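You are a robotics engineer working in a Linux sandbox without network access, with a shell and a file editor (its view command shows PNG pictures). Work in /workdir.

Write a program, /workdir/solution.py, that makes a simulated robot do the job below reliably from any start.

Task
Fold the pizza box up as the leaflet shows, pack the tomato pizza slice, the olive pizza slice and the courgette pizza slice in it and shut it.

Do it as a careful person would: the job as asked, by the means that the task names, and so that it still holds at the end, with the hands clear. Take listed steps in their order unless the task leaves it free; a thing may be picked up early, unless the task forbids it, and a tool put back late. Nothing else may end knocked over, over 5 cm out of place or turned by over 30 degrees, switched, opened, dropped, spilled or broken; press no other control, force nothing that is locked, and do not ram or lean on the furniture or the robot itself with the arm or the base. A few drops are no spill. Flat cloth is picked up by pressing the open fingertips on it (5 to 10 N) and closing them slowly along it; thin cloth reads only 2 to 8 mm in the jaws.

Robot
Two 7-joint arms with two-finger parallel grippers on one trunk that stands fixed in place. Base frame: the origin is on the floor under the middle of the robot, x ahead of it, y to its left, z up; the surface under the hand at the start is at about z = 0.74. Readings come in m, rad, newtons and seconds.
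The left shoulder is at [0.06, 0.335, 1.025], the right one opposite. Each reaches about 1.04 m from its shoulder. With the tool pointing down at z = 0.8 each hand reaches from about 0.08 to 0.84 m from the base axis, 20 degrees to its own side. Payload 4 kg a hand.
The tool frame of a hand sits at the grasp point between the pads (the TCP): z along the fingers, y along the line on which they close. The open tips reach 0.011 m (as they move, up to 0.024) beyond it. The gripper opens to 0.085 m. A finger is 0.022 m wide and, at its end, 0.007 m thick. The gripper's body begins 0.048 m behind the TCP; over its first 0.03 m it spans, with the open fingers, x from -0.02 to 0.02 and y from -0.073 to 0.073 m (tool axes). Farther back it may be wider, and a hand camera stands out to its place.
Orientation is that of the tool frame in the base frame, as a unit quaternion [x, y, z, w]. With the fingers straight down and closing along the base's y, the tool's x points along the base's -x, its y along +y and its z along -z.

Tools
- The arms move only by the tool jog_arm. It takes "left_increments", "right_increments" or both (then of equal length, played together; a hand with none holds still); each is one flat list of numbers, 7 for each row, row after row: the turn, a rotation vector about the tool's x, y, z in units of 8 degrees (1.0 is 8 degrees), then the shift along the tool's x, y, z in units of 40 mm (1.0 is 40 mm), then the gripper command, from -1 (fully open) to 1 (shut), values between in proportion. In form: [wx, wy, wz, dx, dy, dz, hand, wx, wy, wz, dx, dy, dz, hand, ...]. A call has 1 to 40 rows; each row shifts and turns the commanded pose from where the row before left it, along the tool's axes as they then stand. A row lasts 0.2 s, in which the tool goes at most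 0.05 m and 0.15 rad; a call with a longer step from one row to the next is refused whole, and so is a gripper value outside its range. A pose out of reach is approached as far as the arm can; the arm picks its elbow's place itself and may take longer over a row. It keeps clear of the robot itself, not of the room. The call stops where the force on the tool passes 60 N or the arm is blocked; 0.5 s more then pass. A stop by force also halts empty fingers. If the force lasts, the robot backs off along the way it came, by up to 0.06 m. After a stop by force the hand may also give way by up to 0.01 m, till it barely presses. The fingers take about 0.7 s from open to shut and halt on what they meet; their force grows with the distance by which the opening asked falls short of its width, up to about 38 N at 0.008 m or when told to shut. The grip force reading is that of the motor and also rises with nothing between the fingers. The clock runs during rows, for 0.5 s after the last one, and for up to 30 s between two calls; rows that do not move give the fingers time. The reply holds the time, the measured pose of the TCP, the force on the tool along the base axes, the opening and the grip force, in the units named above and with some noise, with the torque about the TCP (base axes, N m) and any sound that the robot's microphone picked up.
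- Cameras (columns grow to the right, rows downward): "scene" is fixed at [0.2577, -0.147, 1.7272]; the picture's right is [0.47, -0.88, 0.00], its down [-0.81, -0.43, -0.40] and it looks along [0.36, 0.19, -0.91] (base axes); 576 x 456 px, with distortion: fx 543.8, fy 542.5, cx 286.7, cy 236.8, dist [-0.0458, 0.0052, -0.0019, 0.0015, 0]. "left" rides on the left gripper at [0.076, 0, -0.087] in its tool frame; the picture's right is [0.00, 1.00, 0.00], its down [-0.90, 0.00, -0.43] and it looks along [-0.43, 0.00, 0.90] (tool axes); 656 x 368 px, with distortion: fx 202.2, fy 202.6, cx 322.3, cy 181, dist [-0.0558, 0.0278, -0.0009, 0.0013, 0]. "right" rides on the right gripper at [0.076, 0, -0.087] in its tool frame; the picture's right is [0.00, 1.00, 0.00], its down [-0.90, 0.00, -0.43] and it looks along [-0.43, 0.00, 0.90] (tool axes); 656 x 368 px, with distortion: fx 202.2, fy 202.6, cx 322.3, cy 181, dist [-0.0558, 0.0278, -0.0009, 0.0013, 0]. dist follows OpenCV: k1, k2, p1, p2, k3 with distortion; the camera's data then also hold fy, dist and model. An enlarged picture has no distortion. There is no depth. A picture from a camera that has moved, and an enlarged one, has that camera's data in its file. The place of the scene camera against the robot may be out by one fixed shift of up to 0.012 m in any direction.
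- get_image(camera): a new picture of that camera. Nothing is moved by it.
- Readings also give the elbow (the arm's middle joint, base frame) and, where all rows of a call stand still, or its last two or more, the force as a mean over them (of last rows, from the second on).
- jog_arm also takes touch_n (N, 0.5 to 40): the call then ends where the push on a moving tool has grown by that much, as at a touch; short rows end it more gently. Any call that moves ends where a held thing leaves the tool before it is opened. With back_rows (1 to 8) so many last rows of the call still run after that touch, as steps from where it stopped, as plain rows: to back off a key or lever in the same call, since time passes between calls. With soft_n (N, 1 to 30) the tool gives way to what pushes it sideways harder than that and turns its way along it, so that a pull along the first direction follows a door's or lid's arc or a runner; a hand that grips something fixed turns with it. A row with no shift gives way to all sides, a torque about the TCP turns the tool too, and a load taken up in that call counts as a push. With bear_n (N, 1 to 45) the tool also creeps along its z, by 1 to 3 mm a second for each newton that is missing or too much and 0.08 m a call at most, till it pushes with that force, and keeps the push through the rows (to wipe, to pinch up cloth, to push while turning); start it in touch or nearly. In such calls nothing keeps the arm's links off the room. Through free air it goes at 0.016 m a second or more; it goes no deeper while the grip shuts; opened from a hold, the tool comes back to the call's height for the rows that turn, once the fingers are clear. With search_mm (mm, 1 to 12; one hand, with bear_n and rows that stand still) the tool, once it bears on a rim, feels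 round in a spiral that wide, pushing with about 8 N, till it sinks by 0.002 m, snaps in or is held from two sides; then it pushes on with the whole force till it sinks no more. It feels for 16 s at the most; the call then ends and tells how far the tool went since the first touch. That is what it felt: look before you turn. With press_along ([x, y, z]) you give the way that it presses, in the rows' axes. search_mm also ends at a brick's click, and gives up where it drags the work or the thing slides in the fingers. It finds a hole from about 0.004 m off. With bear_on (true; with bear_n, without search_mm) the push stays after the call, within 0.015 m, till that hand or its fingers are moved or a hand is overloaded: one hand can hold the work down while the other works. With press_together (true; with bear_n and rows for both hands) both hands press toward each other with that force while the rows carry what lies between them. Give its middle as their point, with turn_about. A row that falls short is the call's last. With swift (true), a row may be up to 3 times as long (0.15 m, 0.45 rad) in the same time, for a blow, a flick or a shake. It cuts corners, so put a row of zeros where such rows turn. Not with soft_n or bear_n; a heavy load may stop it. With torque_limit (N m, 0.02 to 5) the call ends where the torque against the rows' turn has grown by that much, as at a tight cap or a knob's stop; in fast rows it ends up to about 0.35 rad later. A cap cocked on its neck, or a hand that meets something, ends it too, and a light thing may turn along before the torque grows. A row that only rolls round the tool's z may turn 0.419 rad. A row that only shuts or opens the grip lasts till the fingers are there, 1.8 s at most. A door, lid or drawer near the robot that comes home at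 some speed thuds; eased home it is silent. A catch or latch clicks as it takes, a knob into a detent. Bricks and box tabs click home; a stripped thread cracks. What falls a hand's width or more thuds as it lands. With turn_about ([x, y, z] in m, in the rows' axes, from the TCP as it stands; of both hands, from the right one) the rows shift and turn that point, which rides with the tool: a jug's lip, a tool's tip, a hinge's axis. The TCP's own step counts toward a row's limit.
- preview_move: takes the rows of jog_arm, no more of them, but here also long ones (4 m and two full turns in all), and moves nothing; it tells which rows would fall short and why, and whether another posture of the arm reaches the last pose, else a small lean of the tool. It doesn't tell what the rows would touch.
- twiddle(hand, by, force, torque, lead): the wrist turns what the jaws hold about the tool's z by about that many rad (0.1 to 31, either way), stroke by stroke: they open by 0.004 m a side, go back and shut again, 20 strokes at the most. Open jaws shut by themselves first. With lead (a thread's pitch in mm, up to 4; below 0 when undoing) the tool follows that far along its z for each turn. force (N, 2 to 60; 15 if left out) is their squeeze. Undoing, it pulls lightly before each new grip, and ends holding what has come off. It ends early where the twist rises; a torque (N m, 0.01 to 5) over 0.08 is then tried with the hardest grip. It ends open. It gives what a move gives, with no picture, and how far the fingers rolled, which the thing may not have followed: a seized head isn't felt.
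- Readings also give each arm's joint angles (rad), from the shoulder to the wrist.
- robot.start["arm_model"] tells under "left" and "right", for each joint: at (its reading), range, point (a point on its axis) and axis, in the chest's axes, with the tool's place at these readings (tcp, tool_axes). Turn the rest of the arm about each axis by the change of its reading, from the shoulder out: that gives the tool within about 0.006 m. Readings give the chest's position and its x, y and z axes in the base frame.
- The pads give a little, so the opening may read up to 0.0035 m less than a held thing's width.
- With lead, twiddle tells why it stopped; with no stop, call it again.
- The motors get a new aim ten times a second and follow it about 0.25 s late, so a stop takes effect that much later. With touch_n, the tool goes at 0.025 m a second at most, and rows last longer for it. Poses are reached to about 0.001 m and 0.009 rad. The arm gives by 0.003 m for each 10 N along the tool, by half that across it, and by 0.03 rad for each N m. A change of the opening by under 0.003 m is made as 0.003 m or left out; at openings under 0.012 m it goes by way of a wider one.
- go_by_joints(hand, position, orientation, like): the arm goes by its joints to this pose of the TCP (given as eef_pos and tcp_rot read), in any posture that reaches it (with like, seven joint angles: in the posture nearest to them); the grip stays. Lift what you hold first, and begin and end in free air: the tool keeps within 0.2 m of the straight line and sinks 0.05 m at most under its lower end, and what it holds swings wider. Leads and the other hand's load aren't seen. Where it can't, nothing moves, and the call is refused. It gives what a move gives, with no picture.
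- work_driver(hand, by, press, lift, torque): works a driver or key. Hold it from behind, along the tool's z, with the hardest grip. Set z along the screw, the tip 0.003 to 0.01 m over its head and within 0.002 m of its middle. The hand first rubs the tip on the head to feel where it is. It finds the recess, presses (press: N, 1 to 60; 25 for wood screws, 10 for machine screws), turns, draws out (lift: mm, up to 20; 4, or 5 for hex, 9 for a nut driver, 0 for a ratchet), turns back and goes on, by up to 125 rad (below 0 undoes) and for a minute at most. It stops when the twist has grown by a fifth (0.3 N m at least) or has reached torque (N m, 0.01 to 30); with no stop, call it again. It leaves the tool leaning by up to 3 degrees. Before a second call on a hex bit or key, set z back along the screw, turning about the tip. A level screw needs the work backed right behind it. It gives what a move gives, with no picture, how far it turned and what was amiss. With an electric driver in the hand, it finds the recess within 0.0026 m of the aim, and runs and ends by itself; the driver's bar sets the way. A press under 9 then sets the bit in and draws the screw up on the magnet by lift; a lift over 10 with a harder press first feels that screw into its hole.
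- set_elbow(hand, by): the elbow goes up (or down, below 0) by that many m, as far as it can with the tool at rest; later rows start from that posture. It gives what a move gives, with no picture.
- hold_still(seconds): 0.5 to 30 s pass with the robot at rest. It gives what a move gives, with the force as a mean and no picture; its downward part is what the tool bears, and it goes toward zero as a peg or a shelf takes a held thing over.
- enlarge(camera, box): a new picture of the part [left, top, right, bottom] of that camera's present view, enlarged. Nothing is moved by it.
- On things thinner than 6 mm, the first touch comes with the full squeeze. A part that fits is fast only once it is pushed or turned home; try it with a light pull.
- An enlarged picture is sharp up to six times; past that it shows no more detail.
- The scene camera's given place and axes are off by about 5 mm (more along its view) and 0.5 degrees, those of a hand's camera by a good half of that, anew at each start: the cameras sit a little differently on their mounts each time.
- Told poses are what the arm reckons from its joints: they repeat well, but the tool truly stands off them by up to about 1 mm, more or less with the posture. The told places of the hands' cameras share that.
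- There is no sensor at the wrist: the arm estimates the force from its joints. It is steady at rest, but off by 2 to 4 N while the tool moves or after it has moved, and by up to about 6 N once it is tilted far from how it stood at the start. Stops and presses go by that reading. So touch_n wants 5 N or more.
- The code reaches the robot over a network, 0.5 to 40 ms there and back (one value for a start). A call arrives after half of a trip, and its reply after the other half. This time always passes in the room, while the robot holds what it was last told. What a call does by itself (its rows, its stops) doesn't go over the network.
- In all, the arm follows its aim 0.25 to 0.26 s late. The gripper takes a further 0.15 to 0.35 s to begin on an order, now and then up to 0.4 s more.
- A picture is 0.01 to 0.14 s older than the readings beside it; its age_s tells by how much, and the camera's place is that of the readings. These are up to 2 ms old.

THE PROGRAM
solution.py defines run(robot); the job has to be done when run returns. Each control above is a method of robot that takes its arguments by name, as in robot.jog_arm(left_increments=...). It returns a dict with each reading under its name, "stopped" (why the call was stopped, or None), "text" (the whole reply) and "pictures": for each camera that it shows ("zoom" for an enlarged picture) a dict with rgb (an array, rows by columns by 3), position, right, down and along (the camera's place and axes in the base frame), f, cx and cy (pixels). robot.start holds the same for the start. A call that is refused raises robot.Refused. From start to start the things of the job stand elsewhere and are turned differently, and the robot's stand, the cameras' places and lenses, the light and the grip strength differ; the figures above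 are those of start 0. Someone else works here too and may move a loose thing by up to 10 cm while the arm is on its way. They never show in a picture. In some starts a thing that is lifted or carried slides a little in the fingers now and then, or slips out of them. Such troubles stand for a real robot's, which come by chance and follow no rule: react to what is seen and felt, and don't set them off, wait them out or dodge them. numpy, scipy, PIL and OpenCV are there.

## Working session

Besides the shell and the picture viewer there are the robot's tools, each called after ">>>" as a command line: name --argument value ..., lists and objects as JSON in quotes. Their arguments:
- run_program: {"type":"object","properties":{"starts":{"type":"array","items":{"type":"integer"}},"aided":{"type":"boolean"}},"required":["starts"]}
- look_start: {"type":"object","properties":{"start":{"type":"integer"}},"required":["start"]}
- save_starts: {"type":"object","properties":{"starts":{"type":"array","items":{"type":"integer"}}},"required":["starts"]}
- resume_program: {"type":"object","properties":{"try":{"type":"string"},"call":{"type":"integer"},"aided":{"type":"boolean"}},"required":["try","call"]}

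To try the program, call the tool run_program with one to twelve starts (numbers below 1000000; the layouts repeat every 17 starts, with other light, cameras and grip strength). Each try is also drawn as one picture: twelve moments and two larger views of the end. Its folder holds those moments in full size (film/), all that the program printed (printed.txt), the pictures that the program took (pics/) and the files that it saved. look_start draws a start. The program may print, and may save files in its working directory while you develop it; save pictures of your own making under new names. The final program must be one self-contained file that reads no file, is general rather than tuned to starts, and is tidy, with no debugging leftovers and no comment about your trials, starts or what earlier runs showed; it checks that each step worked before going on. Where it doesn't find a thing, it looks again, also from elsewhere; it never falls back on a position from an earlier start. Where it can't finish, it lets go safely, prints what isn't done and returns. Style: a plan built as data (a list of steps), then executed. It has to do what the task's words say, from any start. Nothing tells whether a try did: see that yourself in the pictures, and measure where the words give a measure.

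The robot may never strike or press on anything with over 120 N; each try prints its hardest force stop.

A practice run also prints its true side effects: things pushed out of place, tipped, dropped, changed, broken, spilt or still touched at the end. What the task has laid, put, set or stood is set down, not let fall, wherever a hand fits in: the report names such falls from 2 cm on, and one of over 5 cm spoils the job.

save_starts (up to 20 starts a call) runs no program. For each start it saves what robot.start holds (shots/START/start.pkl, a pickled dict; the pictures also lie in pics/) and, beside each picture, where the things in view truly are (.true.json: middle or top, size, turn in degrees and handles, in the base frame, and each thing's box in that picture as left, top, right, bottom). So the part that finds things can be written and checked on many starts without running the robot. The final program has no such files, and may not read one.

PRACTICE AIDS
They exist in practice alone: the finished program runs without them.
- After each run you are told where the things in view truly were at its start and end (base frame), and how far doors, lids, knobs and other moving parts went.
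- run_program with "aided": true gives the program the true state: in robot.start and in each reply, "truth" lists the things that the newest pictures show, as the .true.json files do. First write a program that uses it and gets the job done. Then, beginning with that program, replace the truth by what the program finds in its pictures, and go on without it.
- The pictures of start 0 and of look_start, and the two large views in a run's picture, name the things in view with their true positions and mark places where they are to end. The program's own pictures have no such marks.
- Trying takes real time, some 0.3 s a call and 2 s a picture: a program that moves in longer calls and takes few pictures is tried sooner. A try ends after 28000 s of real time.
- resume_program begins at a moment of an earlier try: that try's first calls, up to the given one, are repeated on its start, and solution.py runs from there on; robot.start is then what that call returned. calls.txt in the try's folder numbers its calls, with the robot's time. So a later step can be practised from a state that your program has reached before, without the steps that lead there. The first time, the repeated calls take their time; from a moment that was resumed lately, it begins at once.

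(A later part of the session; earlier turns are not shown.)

```bash
cd /workdir && cat src/c3_slices.py src/c4_eyes.py src/z_dev.py dev/build.py dev/lg.sh
```

```text
# ---------------------------------------------------------------- finding the slices

SAUCE_HALF = np.array([44.0, 20.5])
SAUCE_HEIGHT = 12
BOARD_HEIGHT = 12
# Places of the toppings, along and across a slice, from the middle of its sauce.
DISCS = [(-31, 6), (-1, -5), (28, -3)]
CHEESE = [(-19, 0), (-14, 2), (14, 3)]
OLIVES = [(-30, 10), (-15.5, -10), (-1, 9.5), (13.5, -2.5), (28, 0)]


class Slice(NamedTuple):
    """A slice as seen: its underside below the sauce's middle, its long axis, and how like each kind it is."""
    centre: np.ndarray
    yaw: float
    likeness: dict


def level_grid(centre, yaw, half, cell):
    """Points on a level rectangle, and their offsets along and across it."""
    along, across = (int(size / cell) for size in half)
    offsets = cell * np.dstack(np.mgrid[-along:along + 1, -across:across + 1])
    return centre + offsets @ turn(Z, yaw).T[:2], offsets


def redness(colours):
    """High on tomato sauce, even where it glares, and much the same on card, wood and table."""
    red, green, blue = np.moveaxis(np.log(colours + 12), -1, 0)
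    return red + blue - 2 * green


def match_sauce(view, centre, half, cell, yaws):
    """How well the sauce's red rectangle fits at each point round a centre, at which yaw, and the points."""
    points, _ = level_grid(centre, 0, (half, half), cell)
    colours, clear = view.sample(view.project(points))
    plain = np.median(redness(view.rgb[view.rgb[..., 1] > DARK][::15]))
    sauce = np.clip((redness(colours) - plain - 0.09) / 0.18, 0, 1) * (clear & (colours[..., 0] > DARK))
    _, offsets = level_grid(0, 0, (58, 58), cell)
    scores = []
    for yaw in yaws:
        outside = (np.abs(offsets @ turn(Z, yaw)[:2, :2]) - SAUCE_HALF).max(2)
        inner = np.clip(-outside / cell, 0, 1) * np.where(outside > -6, 1, 0.1)
        outer = np.clip(outside / cell, 0, 1) * (outside < 7)
        kernel = inner / inner.sum() - outer / outer.sum()
        scores.append(cv2.filter2D(np.float32(sauce), -1, kernel, borderType=cv2.BORDER_CONSTANT))
    return np.max(scores, 0), np.asarray(yaws)[np.argmax(scores, 0)], points


def floor_under(view, box, sauce, yaw):
    """The height of what a slice lies on: the box's base, the board or the table."""
    if (np.abs(box.from_world(sauce)[:2]) < 90).all():
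        return CARD
    points, offsets = level_grid(sauce - Z * SAUCE_HEIGHT, yaw, (40, 32), 2)
    colours, clear = view.sample(view.project(points))
    beside = view.cardness(colours)[(np.abs(offsets[..., 1]) > 26) & clear]
    return BOARD_HEIGHT if (beside > 0.6).sum() >= 0.4 * len(beside) else 0


def examine(view, box, sauce, yaw):
    """The slice whose sauce was roughly found at a point."""
    position, top = view.camera()[0], TABLE + floor_under(view, box, sauce, yaw) + SAUCE_HEIGHT
    sauce = position + (sauce - position) * (position[2] - top) / (position[2] - sauce[2])
    scores, yaws, points = match_sauce(view, sauce, 66, 1, yaw + arc(-7.5, 7.5, 1.5))
    best = np.unravel_index(scores.argmax(), scores.shape)
    sauce, yaw = points[best], yaws[best]

    def round_about(places, radius, way):
        """The logarithm of the mean colour on circles round some places on the slice."""
        offsets = np.array(places)[:, None] + radius * np.array(sincos(np.arange(0, 360, 30))).T
        return np.log(view.sample(view.project(sauce + offsets @ turn(Z, way).T[:2]))[0].mean((0, 1)))

    ways = (yaw, yaw + 180)
    olive = max(round_about(OLIVES, 8, way)[0] - round_about(OLIVES, 3.5, way)[0] for way in ways)
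    orange = min((round_about(DISCS, 4, way) - round_about(CHEESE, 2, way)) @ (1, -1, 0) for way in ways)
    return Slice(sauce - Z * SAUCE_HEIGHT, yaw, {'tomato': orange - olive, 'olive': olive, 'courgette': -orange - olive})


def find_slices(view, box):
    position, axes = view.camera()
    centre = np.r_[(position + axes[:, 2] * 60)[:2], TABLE + 20]
    scores, yaws, points = match_sauce(view, centre, 380, 2.5, range(0, 180, 6))
    slices = []
    while scores.max() > 0.35 and len(slices) < 3:
        best = np.unravel_index(scores.argmax(), scores.shape)
        slices.append(examine(view, box, points[best], yaws[best]))
        scores[(np.abs((points - points[best]) @ turn(Z, yaws[best]))[..., :2] < (80, 41)).all(2)] = 0
    return slices
# ---------------------------------------------------------------- keeping track

class Eyes:
    """Keeps what is known of the box, the table and the slices in step with what the cameras show."""

    def __init__(self, robot, rig, box):
        self.robot, self.rig, self.box = robot, rig, box
        self.mounts = {hand: np.zeros(6) for hand in HANDS}
        self.table = None
        self.latest = []
        self.loose = []

    def picture(self, camera):
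        return self.robot.get_image(camera=camera)['pictures'][camera]

    def view(self, hand):
        other = self.rig.sensed('left' if hand == 'right' else 'right')
        return View(self.picture(hand), self.mounts[hand]).hide_hands(self.rig.sensed(hand).gap, other)

    def views(self):
        return [self.view(hand) for hand in HANDS]

    def adopt(self, box):
        self.box.origin, self.box.yaw = box.origin, box.yaw
        self.box.angle.update(box.angle)

    def find_blank(self):
        """Finds the blank roughly, anywhere on the table. Gives the hands' views."""
        views = self.views()
        score, box = search_box(self.box, [*views, View(self.picture('scene'), np.zeros(6))], range(-60, 61, 3))
        if score < 0.2:
            raise Halt('the blank is not in view')
        self.adopt(box)
        return views

    def calibrate(self, far_views, views):
        """Fits the blank and the cameras' mounts to close views, and maps the table."""
        _, box = search_box(self.box, views, range(-30, 31, 3))
        box = refine(box, views, {}, (25, 18, 9, 4, 3, 2.5), list(self.mounts.values()))
        if min(share_seen(box, [view]) for view in views) < 0.6:
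            for mount in self.mounts.values():
                mount[:] = 0
            raise Halt('the views of the blank do not agree')
        self.adopt(box)
        self.table = Table(box, views + far_views)
        self.loose = max((self.loose_in(view) for view in views + far_views), key=len)

    def look(self, bends=None):
        """Finds the box anew, and tells whether that has worked.

        `bends` names the panels that have been worked on, with the angles at which they should now rest.
        """
        bends, views = bends or {}, self.views()
        spreads = {PANELS[name].parent: 4 for name in bends if 'ear' in name} | dict.fromkeys(bends, 8)
        seeds = [self.box.varied(angles=bends), self.box] if bends else [self.box]

        def best_of(*boxes):
            return max(boxes, key=lambda option: merit(option, views))

        def fitted(starts):
            return best_of(*[refine(start, views, free) for start in starts for free in [spreads, {}][not bends:]])

        box = fitted(seeds)
        if share_seen(box, views) < 0.62:
            box = best_of(box, fitted([search_box(seed, views, range(-36, 37, 3))[1] for seed in seeds]))
        if any(share_seen(box, views, name) < 0.6 for name in bends):
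            box = best_of(box, refine(scan_angles(box, views, list(bends)), views, spreads, (4, 3, 2.5)))
        if share_seen(box, views) < 0.55 or support(box, views)[1].sum() < 80:
            return False
        self.adopt(box)
        self.latest = views
        return True

    def inside(self, piece):
        return (np.abs(self.box.from_world(piece.centre)[:2]) < 90).all()

    def loose_in(self, view):
        """The slices that a view shows outside the box; those in it may seem to lie just beyond its walls."""
        return [piece for piece in find_slices(view, self.box)
                if (np.abs(self.box.from_world(piece.centre)[:2]) > 105).any()]

    def packed(self):
        """The slices in the box, at the right hand's latest look at it."""
        return [piece for piece in find_slices(self.latest[1], self.box) if self.inside(piece)]


# ================================================================ dev hooks
import pickle as _pk, sys as _sys, time as _time, base64 as _b64, traceback as _tb
_log = open('log.txt', 'a')
_print = print
def log(*a): _print(*a, file=_log, flush=True)
def print(*a): log('!!', *a); _print(*a)
def _f(v): return ','.join(f'{x:.0f}' for x in v)
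TRUE_NAMES = {n: 'pizza box ' + n.replace('near', 'left').replace('far', 'right').replace('wing', 'lid wing').replace('flap', 'lid flap') for n in PANELS}
def _short(n): return ''.join(w[0] for w in n.split()) if n not in ('flap', 'far wing') else n[:2] + n[-1]


class Proxy:
    def __init__(s, robot):
        s.r, s.Refused, s.start, s.n, s.T, s.now = robot, robot.Refused, dict(robot.start), 0, {}, {}
        s.shown, s.pics, s.last = {}, 0, robot.start
        s.note(robot.start)
    def note(s, r):
        if r.get('truth') is not None:
            s.now = {t['name']: t for t in r['truth']}; s.T.update(s.now)
    def __getattr__(s, name):
        def f(**k):
            s.n += 1
            r = getattr(s.r, name)(**k); s.note(r)
            if 'left_eef_pos' in r: s.last = r
            return r
        return f
    def truth(s):
        b = Box(); t = s.T.get('pizza box')
        if not t: return None
        b.origin[:2] = np.array(t['centre'][:2]) * 1000; b.yaw = t['yaw']
        pv = {'left side': (-91.5, 0), 'right side': (91.5, 0), 'front wall': (0, -81.5), 'back wall': (0, 81.5)}
        A, Q = [(0, 0)], [b.origin[:2].copy()]
        for k, v in pv.items():
            if 'pizza box ' + k in s.now: A.append(v); Q.append(np.array(s.now['pizza box ' + k]['pivot'][:2]) * 1000)
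        if len(A) > 3:
            A = np.array(A) @ [1, 1j]; Q = np.array(Q) @ [1, 1j]; z = np.vdot(A - A.mean(), Q - Q.mean()); z /= abs(z); c = Q.mean() - z * A.mean()
            b.origin[:2] = c.real, c.imag; b.yaw = float(np.degrees(np.angle(z)))
        for n in PANELS:
            if TRUE_NAMES[n] in s.T: b.angle[n] = s.T[TRUE_NAMES[n]]['now']
        return b
    def changes(s):
        b = s.truth()
        if b is None: return ''
        d = {_short(n): round(a) for n, a in b.angle.items()}; d['@'] = f'{_f(b.origin[:2])},{b.yaw:.0f}'
        if s.T['pizza box']['tilt']: d['@'] += f"t{s.T['pizza box']['tilt']}"
        for k in ('tomato', 'olive', 'courgette'):
            t = s.T.get(k + ' pizza slice')
            if t: d[k[:3]] = f"{_f(np.array(t['centre']) * 1000)},{t['yaw']:.0f},{t['tilt']}"
        o = ' '.join(f'{k}={v}' for k, v in d.items() if s.shown.get(k, 0) != v); s.shown.update(d); return o


_call = Rig.call
def _logged(self, control, **k):
    fr, where = _sys._getframe(1), []
    while fr and fr.f_code.co_name != '_perform':
        if 'self' not in fr.f_locals and fr.f_code.co_name not in ('perform', 'stand_by', 'roll'): where.append(f'{fr.f_code.co_name[:9]}:{fr.f_lineno}')
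        fr = fr.f_back
    aim = dict(self.aim)
    try:
        _call(self, control, **k)
    finally:
        r = self.reading; o = f"{self.robot.n} {r['clock']:.0f}s {where[0] if where else ''}{'' if control == 'jog_arm' else ' ' + control[:4]}"
        for h in HANDS:
            F = self.box.axes.T @ r[f'{h}_ft_force']; e = self.box.axes.T @ (self.sensed(h).tcp - aim[h].tcp)
            if f'{h}_increments' in k or k.get('hand') == h:
                o += f' {h[0].upper()}'
                if control == 'jog_arm' and (np.linalg.norm(e) > 1.5 or np.linalg.norm(F) > 4): o += f' e{_f(e)} F{_f(F)}'
                q = np.array(r[f'{h}_joint angles']); m = np.minimum(q - self.arms[h].low, self.arms[h].high - q)
                if m.min() < .12: o += f' q{m.argmin() + 1}!{m.min():.2f}'
                if r[f'{h}_finger_force'] > .5 and r[f'{h}_opening'] > .002: o += f" o{r[f'{h}_opening'] * 1000:.1f}/{r[f'{h}_finger_force']}"
        if r.get('heard'): o += f" HEARD {r['heard']}"
        log(o, '|', self.robot.changes())
        _pk.dump((self.robot.n, where, {a: b for a, b in r.items() if a not in ('pictures', 'text', 'truth', 'arm_model')}, {h: tuple(p) for h, p in aim.items()}, self.robot.now), open('data.pkl', 'ab'))
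Rig.call = _logged
_move = Rig.move
def _split(self, hand, *poses, **options):
    if _sys._getframe(1).f_code.co_name in SPLIT:
        for i in range(0, len(poses), SPLIT[_sys._getframe(1).f_code.co_name]): _move(self, hand, *poses[i:i + SPLIT[_sys._getframe(1).f_code.co_name]], **options)
    else: _move(self, hand, *poses, **options)
Rig.move = _split


def _save_views(robot, tag, pictures, job_box):
    robot.pics += 1
    t = robot.truth()
    _pk.dump(dict(tag=tag, n=robot.n, pictures=pictures, reading={k: v for k, v in robot.last.items() if k not in ('pictures', 'text', 'truth', 'arm_model')},
                  truth=t and vars(t), belief=vars(job_box), things=dict(robot.T), now=list(robot.now)), open(f'v{robot.n:03d}_{tag}.pkl', 'wb'))


if MODE == 'aided':

    class Piece(NamedTuple):
        centre: np.ndarray
        yaw: float

    class Eyes:
        def __init__(s, robot, rig, box):
            s.robot, s.rig, s.box, s.calibrated, s.views, s.table = robot, rig, box, False, [], None
        def shots(s, tag):
            P = {h: s.robot.get_image(camera=h)['pictures'][h] for h in HANDS}
            if ZOOM:
                v = View(s.scene, np.zeros(6)); uv = v.project(np.vstack(s.box.outlines()))
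                lo, hi = np.maximum(uv.min(0) - 12, 0), np.minimum(uv.max(0) + 12, v.rgb.shape[1::-1])
                P['zoom'] = s.robot.enlarge(camera='scene', box=[int(x) for x in (*lo, *hi)])['pictures']['zoom']
            _save_views(s.robot, tag, P, s.box)
            s.sync()
            return P
        def sync(s):
            t = s.robot.truth(); s.box.origin, s.box.yaw = t.origin, t.yaw; s.box.angle.update(t.angle)
        def find_blank(s):
            s.scene = s.robot.start['pictures']['scene']
            s.views += [View(s.robot.start['pictures'][h], np.zeros(6)) for h in HANDS]; s.sync()
        def note_views(s):
            P = s.shots('survey'); s.views += [View(P[h], np.zeros(6)) for h in HANDS]
        def calibrate(s):
            s.table = Table(s.box, s.views); s.views = []; s.calibrated = True
            log('edge', s.table.edge, 'best', s.table.best_place(s.box))
        def look(s): s.shots('look')
        def piece(s, kind):
            t = s.robot.T[kind + ' pizza slice']; return Piece(np.array(t['centre']) * 1000 - 10 * Z, t['yaw'])
        def find_slice(s, kind):
            s.shots('slice'); return s.piece(kind)
        def slice_in_hand(s):
            s.shots('held'); return any(np.linalg.norm(s.piece(k).centre - s.rig.sensed('right').tip) < 20 for k in ('tomato', 'olive', 'courgette'))
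        def in_box(s, kind):
            c = s.box.from_world(s.piece(kind).centre); return abs(c[0]) < 75 and abs(c[1]) < 40 and c[2] < 20
        def room_between(s):
            return s.box.from_world(s.piece('tomato').centre)[0] - s.box.from_world(s.piece('olive').centre)[0] - 42


def _state(job):
    h = job.rig.hold
    eyes = {k: v for k, v in vars(job.eyes).items() if k not in ('robot', 'rig', 'box', 'table', 'views')}
    t = getattr(job.eyes, 'table', None)
    return dict(n=job.rig.robot.n, box=vars(job.box), aim={k: tuple(p) for k, p in job.rig.aim.items()}, hold=h and (h.hand, h.spot, tuple(h.aim), h.give),
                eyes={k: v for k, v in eyes.items() if k == 'scene' or isinstance(v, (bool, int, float, dict, np.ndarray))}, table=t and vars(t), T=job.rig.robot.T,
                start={k: job.rig.robot.start[k] for k in ('arm_model', 'chest axes', 'chest position')})


_perform, _run = perform, run
def perform(job, step):
    index = next(i for i, s in enumerate(PLAN) if s is step)
    if RESUME and index < RESUME['index']: return True
    if index > LAST: return False
    if RESUME and index == RESUME['index']:
        R = RESUME; vars(job.box).update(R['box']); job.rig.aim = {k: Pose(*p) for k, p in R['aim'].items()}
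        job.rig.hold = R['hold'] and Hold(R['hold'][0], R['hold'][1], Pose(*R['hold'][2]), R['hold'][3])
        vars(job.eyes).update(R['eyes']); job.eyes.table = Table.__new__(Table); vars(job.eyes.table).update(R['table'])
    _pk.dump(dict(_state(job), index=index), open(f'state{index:02d}.pkl', 'wb'))
    globals()['TRIES'] = globals()['HALTS'] = ONCE or TRIES
    log(f'== {index} {step.name} (call {job.rig.robot.n})')
    ok = _perform(job, step)
    _pk.dump(dict(_state(job), index=index + ok), open(f'state{index + 1 if ok else 99:02d}.pkl', 'wb'))
    return ok


def run(robot):
    proxy = Proxy(robot)
    if RESUME:
        proxy.start.update(RESUME['start']); proxy.n = RESUME['n']; proxy.T = {**RESUME['T'], **proxy.now}
    try:
        _run(proxy)
    except Exception:
        log(_tb.format_exc()); raise
    log('cpu', round(_time.process_time()))
"""build.py aided|watch|final [last=N] [from=RUN:STEP] [zoom=0]"""
import sys,glob,pickle,base64,zlib,os
os.chdir('/workdir')
mode=sys.argv[1]; o=dict(a.split('=') for a in sys.argv[2:])
parts=[open(f).read().rstrip('\n') for f in sorted(glob.glob('src/[a-d]*.py'))]
s='\n\n\n'.join(parts)+'\n'
if mode!='final':
    s+=f"\nMODE={mode!r}; LAST={o.get('last',99)}; ZOOM={o.get('zoom',1)}; ONCE={o.get('once',0)}; SPLIT={ {k[:-1]:int(k[-1]) for k in o.get('split','').split(',') if k} }; RESUME=None\n"
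    if 'from' in o:
        r,i=o['from'].split(':'); d=glob.glob(f'runs/{r}*')[0]; b=open(f'{d}/state{int(i):02d}.pkl','rb').read()
        s+=f"import pickle,zlib,base64\nRESUME=pickle.loads(zlib.decompress(base64.b64decode({base64.b64encode(zlib.compress(b))!r})))\n"
        print('resume',os.path.basename(d),'call',pickle.loads(b)['n'])
    s+=open('src/z_dev.py').read()
open('solution.py','w').write(s); compile(s,'solution.py','exec')
cd /workdir; d=$(ls -d runs/*|tail -1); cat $d/log.txt | cut -c1-260 | tail -${1:-100}; wc -l < $d/calls.txt
```

```bash
cd /workdir && sed -n 1,360p src/d_steps.py
```

```text
# ---------------------------------------------------------------- ways of handling card

SLICE_LEAN = 10
OVER_BOX = tip_at((0, -60, 150), tool(270, SLICE_LEAN), 60)
OVER_LID = tip_at((-20, 280, 250), tool(180))


class Job:
    """The robot, what it knows, and how often it has tried the present step."""

    def __init__(self, robot):
        self.box = Box()
        self.rig = Rig(robot, self.box)
        self.eyes = Eyes(robot, self.rig, self.box)
        self.attempt = 0

    def look_from(self, hand, pose):
        self.rig.approach(hand, self.rig.within_reach(hand, pose))

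    def confirm_place(self):
        """Looks again on the way to the box, which someone may have moved."""
        before = self.box.origin.copy()
        if not self.eyes.look() or np.linalg.norm(self.box.origin - before) > 20:
            raise Halt('the box is not where it was')

    def recover(self, bends):
        """Lets go, and looks for the box from above and then from higher up."""
        self.rig.let_go()
        for left, right in ((OVER_LID, OVER_BOX), (OVER_LID.moved((0, -80, 80)), OVER_BOX.moved((0, -40, 90)))):
            for hand, pose in zip(HANDS, (left, right)):
                with suppress(Halt):
                    self.look_from(hand, pose)
            if self.eyes.look(bends):
                return


class Crease(NamedTuple):
    """A panel as a hand works on it: a point under its hinge, its way out, its length, the tool's axes."""
    foot: np.ndarray
    out: np.ndarray
    length: float
    rot: np.ndarray

    def beside(self, reach, height):
        """The fingers' leading edge so far out from the hinge and so high."""
        return edge_at(self.foot + self.out * reach + Z * height, self.rot, -self.out)

    def under(self, angle):
        """The fingers' flank bears the panel's edge at an angle."""
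        sin, cos = sincos(angle)
        return self.beside(self.length * cos - 2, max(3, self.length * sin - 16))

    def against(self, angle):
        """The fingers' leading edge lies on the panel's outer face at an angle."""
        sin, cos = sincos(angle)
        radius = self.length - 11
        return self.beside(radius * cos + CARD / 2 * sin, radius * sin + CARD / 2 * (1 - cos))

    def angle_at(self, pose):
        """The inverse of `against`."""
        edge = pose.tip + to_edge(pose.rot, -self.out) - self.foot
        return np.degrees(np.arctan2(edge[2] - CARD / 2, edge @ self.out) + CARD / 2 / (self.length - 11))


def stand_by(job, hand, pose, *later):
    """Takes a hand, off the box if it pins it, to where its work begins."""
    if job.rig.hold and job.rig.hold.hand == hand:
        job.rig.lift_off(hand, 100)
    job.rig.approach(hand, pose, *later)


def hold_down(job, hand, spot, rot, force):
    hold = job.rig.hold
    if hold and (hold.hand, hold.spot) == (hand, spot):
        return
    touch = resting_on(spot, rot)
    stand_by(job, hand, touch.raised(100), touch)
    job.confirm_place()
    job.rig.pin(hand, spot, rot, force)
    job.confirm_place()


def lift_edge(rig, hand, crease, peak=50, thrust=0):
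    """Raises a flat panel by friction on its edge, so far that its crease keeps it off the table.

    A fingertip cannot get below card that lies flat. So one finger of the open hand raises the edge
    a little, and the hand then rocks over to the other finger, which by now reaches lower.
    """
    out, length, gap = crease.out, crease.length, 30
    across = np.cross(Z, out)

    def stance(reach, height, yaw, roll=0.0, lean=0.0):
        rot = turn(across, -lean) @ turn(out, roll) @ turn(Z, yaw) @ crease.rot
        side = rot[:, 1] * np.sign(rot[:, 1] @ across) * (gap / 2 + TIP_THICKNESS)
        point = crease.foot + out * (reach + abs(side @ out)) + Z * (height - side[2])
        return edge_at(point, rot, -out, gap)

    def pushing(angle, force, yaw=-5.0):
        sin, cos = sincos(angle)
        airborne, force = min(angle / 3, 1), force + np.interp(angle, [10, 18], [0, max(thrust - force, 0)])
        load = force * (out * cos + Z * sin) + 3 * airborne * (out * sin - Z * cos) + 8 * (1 - airborne) * Z
        lean = np.interp(angle, [25, 55], [0, 20]) if thrust else 0
        return stance(length * cos, length * sin, yaw, 0.7 * min(angle, 8), lean).moved(-give @ load)

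    for force in (11, 14, 17):
        rig.move(hand, stance(length + 8, 70, 5), stance(length + 8, 8, 5))
        give, brace = rig.give(hand), out * (6 - force)
        rig.move(hand, stance(length + 8, -2, 5), pushing(0, force, 5), step=5, brace=brace)
        rig.move(hand, *[pushing(angle, force, 5) for angle in (0, 1, 2, 4, 6, 8)],
                 *[pushing(8, force, yaw) for yaw in (2.5, 0, -2.5, -5)],
                 *[pushing(angle, force) for angle in (10, 12, 14, 16, 18, *arc(20, peak, 3))],
                 brace=out * (6 - max(force, thrust)) * 0.8)
        lifted = np.linalg.norm(rig.lag(hand)) > 2.5
        rig.move(hand, *[stance(length * cos + 2, max(length * sin - 12, 8), -5, 5.6)
                         for sin, cos in map(sincos, arc(peak - 10, 20, 12))],
                 stance(length + 6, 12, -5), crease.beside(length + 8, 12), step=6, brace=0 * Z)
        if lifted:
            return
    raise Halt('the edge slips off the fingers')


def fold_over(job, hand, name, crease, peak, dwell):
    """Folds a panel past its place, to `peak`, and holds it there, since card springs back."""
    rig, start = job.rig, job.box.angle[name]
    if start < 14:
        lift_edge(rig, hand, crease)
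        start = 20
    else:
        rig.move(hand, crease.beside(crease.length + 6, 70))
    start = min(start, 70)
    aim = peak + 5
    rig.move(hand, crease.under(start).moved(crease.out * 10), *map(crease.under, arc(start, 80, 10)), step=8)
    rig.move(hand, *map(crease.against, arc(80, aim, 12)), step=12)
    short = peak - crease.angle_at(rig.pose(hand))
    if short > 1:
        aim += min(short * 1.2, 10)
        rig.move(hand, crease.against(aim), step=4)
    if dwell:
        rig.wait(dwell)
    rig.move(hand, *map(crease.against, arc(aim, 72, 12)), crease.beside(crease.length + 5, 24), step=12)
    rig.move(hand, crease.beside(crease.length + 5, 100))


def flank_at(point, normal, rot, low, top):
    """The shut fingers, their lowest point at height `low`, touch an upright face that ends at `top`."""
    fingers = SHUT_FINGERS @ rot.T
    height = low - fingers[:, 2].min()
    within = fingers[fingers[:, 2] + height <= top]
    return tip_at(point + Z * height - normal * (within @ normal).min(), rot)


# ---------------------------------------------------------------- the steps

def survey(job):
    """Finds the blank and the free table round it, and learns how the hands' cameras sit."""
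    far_views, views = job.eyes.find_blank(), []
    for left, right in ((tip_at((-14, 80, 200), tool(180), FULL_GAP), tip_at((0, -170, 200), tool(0), FULL_GAP)),
                        (tip_at((0, 220, 170), tool(270), FULL_GAP), tip_at((0, -60, 190), tool(270, 20), FULL_GAP))):
        job.look_from('left', left)
        job.look_from('right', right)
        views += job.eyes.views()
    job.eyes.calibrate(far_views, views)


def slide_box(job):
    """Presses a fingertip of each hand on the card and slides it to where it is best worked on."""
    rig, box = job.rig, job.box
    touch = {'left': resting_on((0, 255, CARD), tool(270, -5)),
             'right': resting_on((0, -163 if box.angle['front wall'] < 10 else 0, CARD), tool(270, 20))}
    for hand in HANDS:
        stand_by(job, hand, touch[hand].raised(110), touch[hand])
    job.confirm_place()
    origin, yaw, _ = job.eyes.table.best_place(box)
    rig.play({hand: [pose.raised(12), pose.raised(1)] for hand, pose in touch.items()})
    press = {hand: rig.pressed(hand, pose, 9) for hand, pose in touch.items()}
    rig.play({hand: [pose] for hand, pose in press.items()}, step=3)

    def carried(pose, part):
        rot = turn(Z, wrapped(yaw - box.yaw) * part)
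        return Pose(rot @ pose.tcp + box.from_world(origin) * part, rot @ pose.rot)

    parts = arc(0, 1, 1 / 14)[1:]
    rig.play({hand: [carried(pose, part) for part in parts] for hand, pose in press.items()}, step=15)
    box.origin, box.yaw = origin, yaw
    rig.play({hand: [pose.raised(8), pose.raised(130)] for hand, pose in touch.items()}, step=20)


BASE_BY_RIGHT = ('right', (0, -25, CARD), tool(270, 45), 22)
BASE_BY_LEFT = ('left', (0, 45, CARD), tool(90, -40), 32)
WALL_BY_RIGHT = ('right', (-91.5, -25, 53), tool(90, 38), 22)
OVER_BACK_WALL = tip_at((15, 130, 150), tool(0))
OVER_FRONT_WALL = tip_at((0, -170, 150), tool(0, 10))
OVER_FLAP = tip_at((10, 340, 150), tool(0))


def fold_side(job, side):
    sx = SIDES[side]
    lean = job.rig.lean_for('left', (sx * 165, 5, 0))
    crease = Crease(np.array([sx * 91.5, 5, 0]), sx * X, 51.5, tool(0, 0, -lean))
    above = crease.beside(45, 110)
    stand_by(job, 'left', OVER_BACK_WALL, crease.beside(60, 0), crease.against(150))
    hold_down(job, *BASE_BY_RIGHT)
    job.rig.move('left', above.moved(Y * 100), above)
    fold_over(job, 'left', f'{side} side', crease, 154 + 5 * job.attempt, 7)
    job.rig.move('left', above.moved(Y * 100), OVER_BACK_WALL)


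def take_stations(job, end, *later):
    """One hand pins the base and the other, which is returned with its pose, waits over one end."""
    hand, station, hold = (('left', OVER_BACK_WALL, BASE_BY_RIGHT) if end == 'back'
                           else ('right', OVER_FRONT_WALL, BASE_BY_LEFT))
    stand_by(job, hand, station, *later)
    hold_down(job, *hold)
    return hand, station


def front_corner_tool(side):
    return tool(0, 12, -22 if side == 'far' else 0)


def fold_ear(job, side, end):
    """Sweeps an ear round until it nearly lies on its side wall; it springs back to square."""
    sx, sy = SIDES[side], ENDS[end]
    rot = tool(0) if end == 'back' else front_corner_tool(side)

    def against(angle, gap=0):
        sin, cos = sincos(angle)
        along, normal = np.array([-sx * sin, sy * cos, 0]), np.array([sx * cos, sy * sin, 0])
        point = np.array([sx * 91.5, sy * 78.2, 0]) + along * np.interp(angle, [100, 150], [36, 46])
        return flank_at(point + normal * (CARD / 2 + gap), normal, rot, np.interp(angle, [100, 150], [28, 12]), 51)

    start = min(job.box.angle[f'{side} {end} ear'] - 20, 60)
    start, peak = (-48 if start < 0 else start), 170 + 4 * job.attempt
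    hand, station = take_stations(job, end, against(start, 6), against(peak))
    job.rig.move(hand, against(start, 6).raised(70), against(start, 6))
    job.rig.move(hand, *map(against, arc(start, 120, 15)), step=12)
    job.rig.move(hand, *map(against, (135, 150, 160, peak)), step=8)
    if job.attempt:
        job.rig.wait(3)
    job.rig.move(hand, *map(against, arc(160, 72, 15)), against(72, 4).raised(20), step=12)
    job.rig.move(hand, against(72, 4).raised(70), station)


def true_side(job, side):
    """Nudges a side wall upright, as its ears push it outward; friction in its crease keeps it there."""
    sx, rot = SIDES[side], front_corner_tool(side)
    facing = sx * (1 if job.box.angle[f'{side} side'] < 90 else -1)
    depth = 2.5 + 1.5 * job.attempt if facing == sx else job.attempt

    def at(clearance):
        point = np.array([sx * 91.5 + facing * (CARD / 2 + clearance), -45, 0])
        return flank_at(point, facing * X, rot, 36, 52)

    hand, station = take_stations(job, 'front', at(15), at(0))
    job.rig.move(hand, at(15).raised(60), at(15))
    job.rig.move(hand, at(-depth), step=5)
    job.rig.move(hand, at(12), at(12).raised(20), step=10)
    job.rig.move(hand, at(12).raised(60), station)


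def crease_inner_wall(job):
    """Breaks in the inner wall's crease, so that it and not its close neighbour gives when the wall is rolled."""
    inner = Crease(np.array([0, -139.3, 0]), -Y, 48.7, tool(270))
    station = inner.beside(70, 130)
    stand_by(job, 'right', station, inner.beside(58, 0), inner.beside(20, 40)._replace(rot=tool(270, -20)))
    hold_down(job, *BASE_BY_LEFT)
    lift_edge(job.rig, 'right', inner, 62, 19)
    job.rig.move('right', inner.beside(70, 50), station)


def lock_front(job):
    """Rolls the inner wall over the ears, and presses its tabs into their slots."""
    rig = job.rig

    def rolling(y, z, lean):
        return edge_at((-30, y, z + 1.8), tool(270, lean, -15), -Y)

    def roll(*path, **options):
        rig.move('right', *[rolling(*point) for point in path], swing=0.05, **options)

    ridge = resting_on((62, -77, 55), tool(180, 0, 4))
    pinch = tip_at((-30, -78.2, 14), tool(0, 0, -15), 0)
    stand_by(job, 'right', rolling(-215, 110, 20), rolling(-48, 71, 20), rolling(-80, 0, -2), pinch)
    hold_down(job, *BASE_BY_LEFT)
    roll((-220, 40, 20), (-215, 6, 20), step=20)
    roll((-182, 6, 20), *[(-102 - 70 * sincos(angle)[1], 70 * sincos(angle)[0] - 7, 20) for angle in arc(18, 108, 15)],
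         step=6)
    roll((-65, 62, 20), (-52, 61, 20), (-50, 52, 20), (-52, 40, 20), (-57, 32, 20), step=4)
    roll((-63, 26, 10), (-69, 22, 0), (-73, 20, 0), (-79, 16, -2), step=4, brace=-7 * Y)
    roll((-80, 0, -2), (-80, -11, -2), step=4)

    stand_by(job, 'left', ridge.moved((0, 80, 70)), ridge)
    rig.move('left', ridge.raised(35), ridge.raised(10))
    rig.move('left', rig.pressed('left', ridge, 32), step=3)
    roll((-72, 5, 0), (-50, 25, 0), step=6)
    rig.move('right', rolling(-50, 25, 0).backed(70), pinch.opened(40).backed(80))
    rig.move('right', pinch.opened(40), step=15)
    clicks = rig.clicks
    for _ in range(3):
        rig.grip('right', 0)
        rig.move('left', rig.pressed('left', ridge, 12), step=4)
        rig.play({'left': [rig.pressed('left', ridge.raised(-1), 40)], 'right': [pinch]}, step=4)
        rig.move('right', rig.pressed('right', pinch.raised(-8), 35), step=3)
        rig.move('right', rig.pose('right').opened(0), step=6)
        rig.move('right', rig.pose('right').opened(40))
        rig.move('right', pinch.opened(40))
        if rig.clicks >= clicks + 2:
            break
    rig.move('right', pinch.opened(40).backed(90), OVER_FRONT_WALL)
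    rig.lift_off('left', 70)
    rig.move('left', tip_at((0, 100, 160), tool(180)))


def hold_lid(job, side):
    x, heading, lean = (35, -25, 48) if side == 'near' else (-10, -35, 45)
    hold_down(job, 'right', (x, 215, CARD), turn(Z, heading) @ tool(270, lean), 24)


def fold_wing(job, side):
    sx = SIDES[side]
    spin = 0 if side == 'near' else 180
    lean = job.rig.lean_for('left', (sx * 150, 222, 0))
    crease = Crease(np.array([sx * 87, 222, 0]), sx * X, 43.4, tool(spin, 0, -lean))
    above, station = crease.beside(40, 110), tip_at(OVER_FLAP.tip, tool(spin))
    stand_by(job, 'left', station, crease.beside(52, 0), crease.against(150))
    hold_lid(job, side)
    job.rig.move('left', above.moved(Y * 100), above)
    fold_over(job, 'left', f'{side} wing', crease, 157 + 5 * job.attempt, 7)
    job.rig.move('left', above.moved(Y * 100), station)


def fold_flap(job):
    """Folds the flap just past square. Left springy, it grips the front wall and keeps the lid shut."""
    crease = Crease(np.array([-10, 285.5, 0]), Y, 44, tool(270))
    stand_by(job, 'left', crease.beside(50, 130), crease.beside(52, 0), crease.against(110))
    hold_lid(job, 'far')
    fold_over(job, 'left', 'flap', crease, 106 + 10 * job.attempt, 0)
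    job.rig.move('left', crease.beside(50, 150))


def behind_lid(x, y, z, lean):
    return edge_at((x, y, z), tool(270, -lean), -Y)


def on_lid(x, wall, lid, radius):
    """The left fingers touch the lid's outer face, at given angles of the back wall and the lid."""
    sin_wall, cos_wall = sincos(wall)
    sin, cos = sincos(wall + lid)
    return behind_lid(x, 81.5 + 51.1 * cos_wall + radius * cos + CARD / 2 * sin,
                      CARD / 2 + 51.1 * sin_wall + radius * sin - CARD / 2 * cos, np.clip(120 - wall - lid, 15, 55))


BEHIND_LID = behind_lid(-55, 370, 130, 25)


def lift_lid(job):
    """Hooks the lid up by its slanting flap, so that the fingers can get under it."""
    sin, cos = sincos(job.box.angle['flap'])
    reach = 152.9 + (17.5 * cos + CARD / 2) / sin
```

```bash
cd /workdir && sed -n 360,700p src/d_steps.py
```

```text
    def hooked(angle):
        sin, cos = sincos(angle)
        return behind_lid(-55, 132.6 + reach * cos - 19 * sin, CARD / 2 + reach * sin + 19 * cos,
                          np.interp(angle, [0, 10], [42, 55]))

    peak = 55 + 6 * job.attempt
    stand_by(job, 'left', BEHIND_LID, hooked(0), hooked(peak))
    hold_down(job, *WALL_BY_RIGHT)
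    job.rig.move('left', behind_lid(-55, 350, 45, 42), behind_lid(-55, 340, 18, 42), hooked(0).moved((0, 4, -2)),
                 *map(hooked, (2, 4, 6, 8, *arc(10, peak, 5))), step=15)
    job.rig.move('left', *map(hooked, arc(peak, 25, 10)), behind_lid(-55, 335, 80, 55), step=15)
    job.rig.move('left', BEHIND_LID, OVER_LID)


def raise_back(job):
    """Pushes the lid close to its hinge, so that the back wall folds up against its ears."""
    rig = job.rig
    stand_by(job, 'left', BEHIND_LID, behind_lid(-55, 270, 24, 48), on_lid(-55, 0, 55, 48), on_lid(-55, 90, 32, 48))
    hold_down(job, *WALL_BY_RIGHT)
    rig.move('left', behind_lid(-55, 340, 60, 45), behind_lid(-55, 325, 24, 48))
    rig.move('left', behind_lid(-55, 270, 24, 48), behind_lid(-55, 262, 45, 55),
             *[on_lid(-55, 0, lid, 135) for lid in (25, 30, 40, 50, 55)], on_lid(-55, 0, 55, 48), step=15)
    rig.move('left', *[on_lid(-55, wall, np.interp(wall, [0, 30], [55, 32]), 48)
                       for wall in (5, 10, 15, *arc(20, 90, 10))], step=12)
    rig.wait(7)
    rig.move('left', *[on_lid(-55, wall, lid, 48) for wall, lid in ((80, 30), (70, 25), (55, 20), (45, 15), (38, 10))],
             step=12)
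    rig.move('left', rig.aimed('left').backed(130), BEHIND_LID, OVER_LID)
    stand_by(job, 'right', OVER_BOX)


SLOTS = {'tomato': 43, 'olive': -43, 'courgette': 0}
SEARCH_PLACES = [(560, -200), (700, -200), (480, -330), (640, -400), (420, -100)]


def holding(point, height, heading=0.0, gap=60):
    """The pose of the right hand round a slice whose underside is at a height."""
    return tip_at((*point[:2], height + 4.5), turn(Z, heading) @ tool(270, SLICE_LEAN), SLICE_WIDTH - 5).opened(gap)


def lie_of(job, piece):
    """A slice's centre in the box frame, and its turn away from the box's y."""
    return job.box.from_world(piece.centre), wrapped(piece.yaw - job.box.yaw - 90, 180)


def in_slot(job, piece, kind):
    (x, y, _), heading = lie_of(job, piece)
    return abs(x - 1.2 * SLOTS[kind]) < 16 and abs(y - 2) < 11 and abs(heading) < 12


def spot_slice(job, kind):
    """The slice to pack next: one that lies askew in the box, or else the loose one that is most like its kind."""
    eyes = job.eyes
    earlier = list(SLOTS)[:list(SLOTS).index(kind)]
    for piece in eyes.packed():
        if not any(in_slot(job, piece, other) for other in earlier):
            return piece
    for x, y in SEARCH_PLACES:
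        if eyes.loose:
            break
        with suppress(Halt):
            job.look_from('right', job.rig.from_world(tip_at((x, y, TABLE + 190), tool(270), 60)))
            eyes.loose = eyes.loose_in(eyes.view('right'))
    if not eyes.loose:
        raise Halt(f'the {kind} slice is not to be seen')
    return max(eyes.loose, key=lambda piece: piece.likeness[kind])


def hover_over_slice(job, kind):
    """Goes over the slice, and follows it until a look from there finds it below. Gives its centre and heading."""
    rig, eyes, piece = job.rig, job.eyes, spot_slice(job, kind)

    def way(heading):
        return [holding(centre, 110, heading), holding(centre, 10, heading), holding(centre, 40, heading / 2),
                holding((SLOTS[kind], 2), 70)]

    for look in range(4):
        centre, heading = lie_of(job, piece)
        heading = max((heading, heading - np.copysign(180, heading)),
                      key=lambda option: rig.posture('right', way(option))[0] - abs(option) / 900)
        stand_by(job, 'right', *way(heading))
        view = eyes.view('right')
        seen = find_slices(view, job.box) if eyes.inside(piece) else eyes.loose_in(view)
        if look == 0 and not eyes.inside(piece):
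            piece = max(seen, key=lambda other: other.likeness[kind], default=piece)
        if not seen:
            break
        piece = min(seen, key=lambda other, place=piece.centre: np.linalg.norm(other.centre - place))
        now, turned = lie_of(job, piece)
        if np.linalg.norm(now - centre) < 20:
            eyes.loose = [other for other in seen if other is not piece and not eyes.inside(other)]
            return now, heading + wrapped(turned - heading, 180)
    eyes.loose = []
    raise Halt(f'the {kind} slice is not where it was')


def slice_in_hand(rig):
    return rig.squeeze('right') > 1.2 and rig.sensed('right').gap > max(rig.aim['right'].gap + 0.4, 28)


def squeeze_gently(rig):
    """Closes the fingers on a slice until they press it with a few newtons. Gives their opening."""
    for gap in (47, 35, 32):
        with suppress(Halt):
            rig.grip('right', gap)
        if gap < SLICE_WIDTH:
            rig.wait(0.5)
            if rig.squeeze('right') > 2.6:
                return gap
    raise Halt('the fingers find no slice')


def carry(rig, *poses, **options):
    """Moves a slice. The robot stops when it feels it slip; if it is still in the hand, it goes on."""
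    for pose in poses:
        try:
            rig.move('right', pose, **options)
        except Halt:
            if slice_in_hand(rig):
                rig.move('right', pose, **options)
        if not slice_in_hand(rig):
            raise Halt('the slice has slipped out of the fingers')


def set_down(rig):
    """Lowers a slice onto whatever is below it."""
    pose = rig.aimed('right')
    with suppress(Halt):
        rig.move('right', pose.raised(5 - pose.tip[2]), step=5, touch_n=7)


def pack_slice(job, kind):
    """Carries a slice low over the table to the box, over the front wall, and sets it down inside."""
    rig, x = job.rig, SLOTS[kind]
    centre, heading = hover_over_slice(job, kind)
    inside = (np.abs(centre[:2]) < 90).all()
    wide = 50 if inside else 60
    rig.move('right', holding(centre, centre[2] + 55, heading, wide))
    rig.move('right', holding(centre, centre[2], heading, wide), step=15)
    gap = squeeze_gently(rig)
    try:
        carry(rig, holding(centre, 26 if inside else 40, heading, gap), step=10)
        if not inside:
            carry(rig, holding((x, -160), 40, 0, gap), step=20, swing=0.1)
            carry(rig, holding((x, -150), 66, 0, gap), holding((x, 2), 66, 0, gap), step=25)
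        carry(rig, holding((x, 2), 22, 0, gap), step=20, swing=0.1)
        rig.move('right', holding((x, 2), CARD + 0.5, 0, gap), step=5)
    except Halt:
        if slice_in_hand(rig):
            set_down(rig)
        job.eyes.loose = []
        raise
    rig.grip('right', 44)
    rig.move('right', holding((x, 2), 60, gap=44), step=15)
    rig.move('right', OVER_BOX)


def make_room(job):
    """Opens the fingers between the two outer slices, which pushes them apart for the third."""
    between = tip_at((0, 2, 9), tool(270, SLICE_LEAN), 14)
    stand_by(job, 'right', OVER_BOX.opened(between.gap), between)
    job.rig.move('right', between.raised(60))
    job.rig.move('right', between, step=15)
    job.rig.grip('right', 44)
    job.rig.grip('right', 32)
    job.rig.move('right', between.opened(32).raised(60), OVER_BOX)


def shut_lid(job):
    """The left hand brings the lid down while the right one tucks its flap in behind the front wall."""
    rig, angle = job.rig, job.box.angle

    def backstop(y, z, gap=FULL_GAP):
        return edge_at((0, y, z), tool(90, 35), Y, gap)

    def on_flap(lid, flap, radius=31):
        sin_lid, cos_lid = sincos(90 + lid)
        sin, cos = sincos(90 + lid + flap)
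        return edge_at((0, 81.5 + 152.9 * cos_lid + radius * cos + CARD / 2 * sin,
                        52.6 + 152.9 * sin_lid + radius * sin - CARD / 2 * cos),
                       tool(90, np.interp(flap, [45, 100], [30, 15])), Y)

    def astride(lid):
        """One finger of the open hand lies behind the back wall and the other on the lid."""
        sin, cos = sincos(lid)
        lean = np.degrees(np.arccos((2 * cos - 10.6 * sin - CARD / 2) / FULL_GAP)) - lid
        return pad_at((0, 83.5, 42), tool(180, -lean), Y, FULL_GAP)

    def finger_on_lid(rot, gap):
        sin, cos = sincos(64)
        return pad_at((0, 81.5 - 62 * sin + CARD / 2 * cos, 52.6 + 62 * cos + CARD / 2 * sin), rot, -Y, gap)

    wall, lid = angle['back wall'], angle['lid']
    first = on_lid(0, wall, lid, 25)
    stand_by(job, 'right', backstop(-140, 120), backstop(-83, 25), on_flap(66, 60), on_flap(76, 104))
    stand_by(job, 'left', first.backed(170), first, on_lid(0, 90, 68, 55), astride(65), astride(92))
    job.confirm_place()
    rig.play({'right': [backstop(-105, 25), backstop(-83, 25)], 'left': [first.backed(60), first.backed(12)]}, step=20)
    rig.move('left', *[on_lid(0, wall + (90 - wall) * part, lid + (max(lid, 32) - lid) * part, 25)
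                       for part in arc(0, 1, 0.2)],
             *[on_lid(0, 90, next_lid, 55) for next_lid in arc(min(max(lid, 35), 68), 68, 8)], step=12)
    rig.move('left', finger_on_lid(tool(270, -25), 0), finger_on_lid(astride(65).rot, 0))
    rig.move('left', *[finger_on_lid(astride(65).rot, gap) for gap in (*arc(5, FULL_GAP, 5), FULL_GAP, FULL_GAP)])
    rig.move('left', astride(65), step=5)

    rig.move('right', backstop(-150, 30), backstop(-160, 125, 0), on_flap(64, angle['flap'] - 28, 36), step=20)
    rig.move('right', on_flap(64, angle['flap'] - 8), on_flap(65, angle['flap'] + 2),
             *[on_flap(66, flap) for flap in arc(angle['flap'] + 9, 104, 10)], step=6)
    down = arc(68, 76, 2)
    rig.play({'right': [on_flap(lid, 104) for lid in down], 'left': list(map(astride, down))}, step=12)
    rig.move('left', astride(80), step=3, swing=0.03)
    rig.move('right', on_flap(76, 102).moved((0, -35, 3)), step=5)
    rig.move('left', *map(astride, (84, 88, 91)), step=4, swing=0.03)
    rig.wait(7)
    rig.move('left', astride(91).moved((0, 8, 15)), step=4)
    rig.play({'left': [astride(91).moved((0, 60, 130))], 'right': [backstop(-170, 150, 0)]})


# ---------------------------------------------------------------- the plan

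class Step(NamedTuple):
    """An action, the check that it has worked, and a looser check with which the job can still go on.

    `bends` holds the angles at which the panels that it folds should come to rest.
    """
    name: str
    action: Callable
    arguments: tuple
    bends: dict
    done: Callable
    passable: Callable = None


def folded(panel, low, high=180):
    return lambda job: low <= job.box.angle[panel] <= high


def packed(kind):
    return lambda job: any(in_slot(job, piece, kind) for piece in job.eyes.packed())


def holds(count):
    return lambda job: len(job.eyes.packed()) >= count


def table_mapped(job):
    return job.eyes.table is not None


def well_placed(job):
    return job.eyes.table.best_place(job.box)[2] < 10


def front_locked(job):
    return job.box.angle['front wall'] >= 82 and job.box.angle['wall top'] >= 75


def lid_clear(job):
    return job.box.angle['lid'] + job.box.angle['back wall'] >= 11


def lid_shut(job):
    return job.box.angle['lid'] + job.box.angle['back wall'] >= 173


def room_made(job):
    return all(abs(lie_of(job, piece)[0][0]) >= 50 for piece in job.eyes.packed())


def always(job):
    return True


PLAN = [
    Step('find the blank', survey, (), {}, table_mapped),
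    Step('slide the blank within easy reach', slide_box, (), {}, well_placed, always),
    *[Step(f'fold the {side} side up', fold_side, (side,),
           {f'{side} side': 93, f'{side} front ear': -40, f'{side} back ear': -40},
           folded(f'{side} side', 87), folded(f'{side} side', 80))
      for side in SIDES],
    *[Step(f'fold the {side} {end} ear in', fold_ear, (side, end), {f'{side} {end} ear': 88},
           folded(f'{side} {end} ear', 79), folded(f'{side} {end} ear', 65))
      for side, end in (('far', 'back'), ('near', 'back'), ('near', 'front'), ('far', 'front'))],
    *[Step(f'set the {side} side upright', true_side, (side,), {f'{side} side': 91},
           folded(f'{side} side', 88.5, 93.5), always)
      for side in SIDES],
    Step('crease the inner wall', crease_inner_wall, (), {'inner wall': 31}, folded('inner wall', 23)),
    Step('fold the front wall up, roll the inner wall over and lock it', lock_front, (),
         {'front wall': 89.5, 'wall top': 93.5, 'inner wall': 86}, front_locked),
    Step('slide the lid within easy reach', slide_box, (), {}, well_placed, always),
    *[Step(f'fold the {side} wing up', fold_wing, (side,), {f'{side} wing': 94},
           folded(f'{side} wing', 88), folded(f'{side} wing', 82))
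      for side in SIDES],
    Step('fold the flap up', fold_flap, (), {'flap': 54}, folded('flap', 42)),
    Step('lift the lid off the table', lift_lid, (), {'lid': 15}, lid_clear),
    Step('fold the back wall up', raise_back, (), {'back wall': 43, 'lid': 18}, folded('back wall', 28)),
    Step('pack the tomato slice', pack_slice, ('tomato',), {}, packed('tomato'), holds(1)),
    Step('pack the olive slice', pack_slice, ('olive',), {}, packed('olive'), holds(2)),
    Step('make room for the third slice', make_room, (), {}, room_made, always),
    Step('pack the courgette slice', pack_slice, ('courgette',), {}, packed('courgette'), holds(3)),
    Step('shut the lid', shut_lid, (), {'back wall': 88, 'lid': 93, 'flap': 87}, lid_shut),
]
TRIES = 3
HALTS = 5


def perform(job, step):
    """Acts and looks until the step's check holds. Tells whether the job can go on."""
    job.attempt = halts = 0
    while not step.done(job):
        if job.attempt == TRIES or halts == HALTS:
            return bool(step.passable and step.passable(job))
        try:
            step.action(job, *step.arguments)
            job.attempt += 1
            if not job.eyes.look(step.bends):
                raise Halt('the box is not seen well enough from here')
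        except Halt as halt:
            print(f'{step.name}: {halt}')
            halts += 1
            job.recover(step.bends)
    return True


def run(robot):
    job = Job(robot)
    for index, step in enumerate(PLAN):
        if not perform(job, step):
            print('Not done:', '; '.join(left.name for left in PLAN[index:]))
            break
    job.rig.let_go()
```

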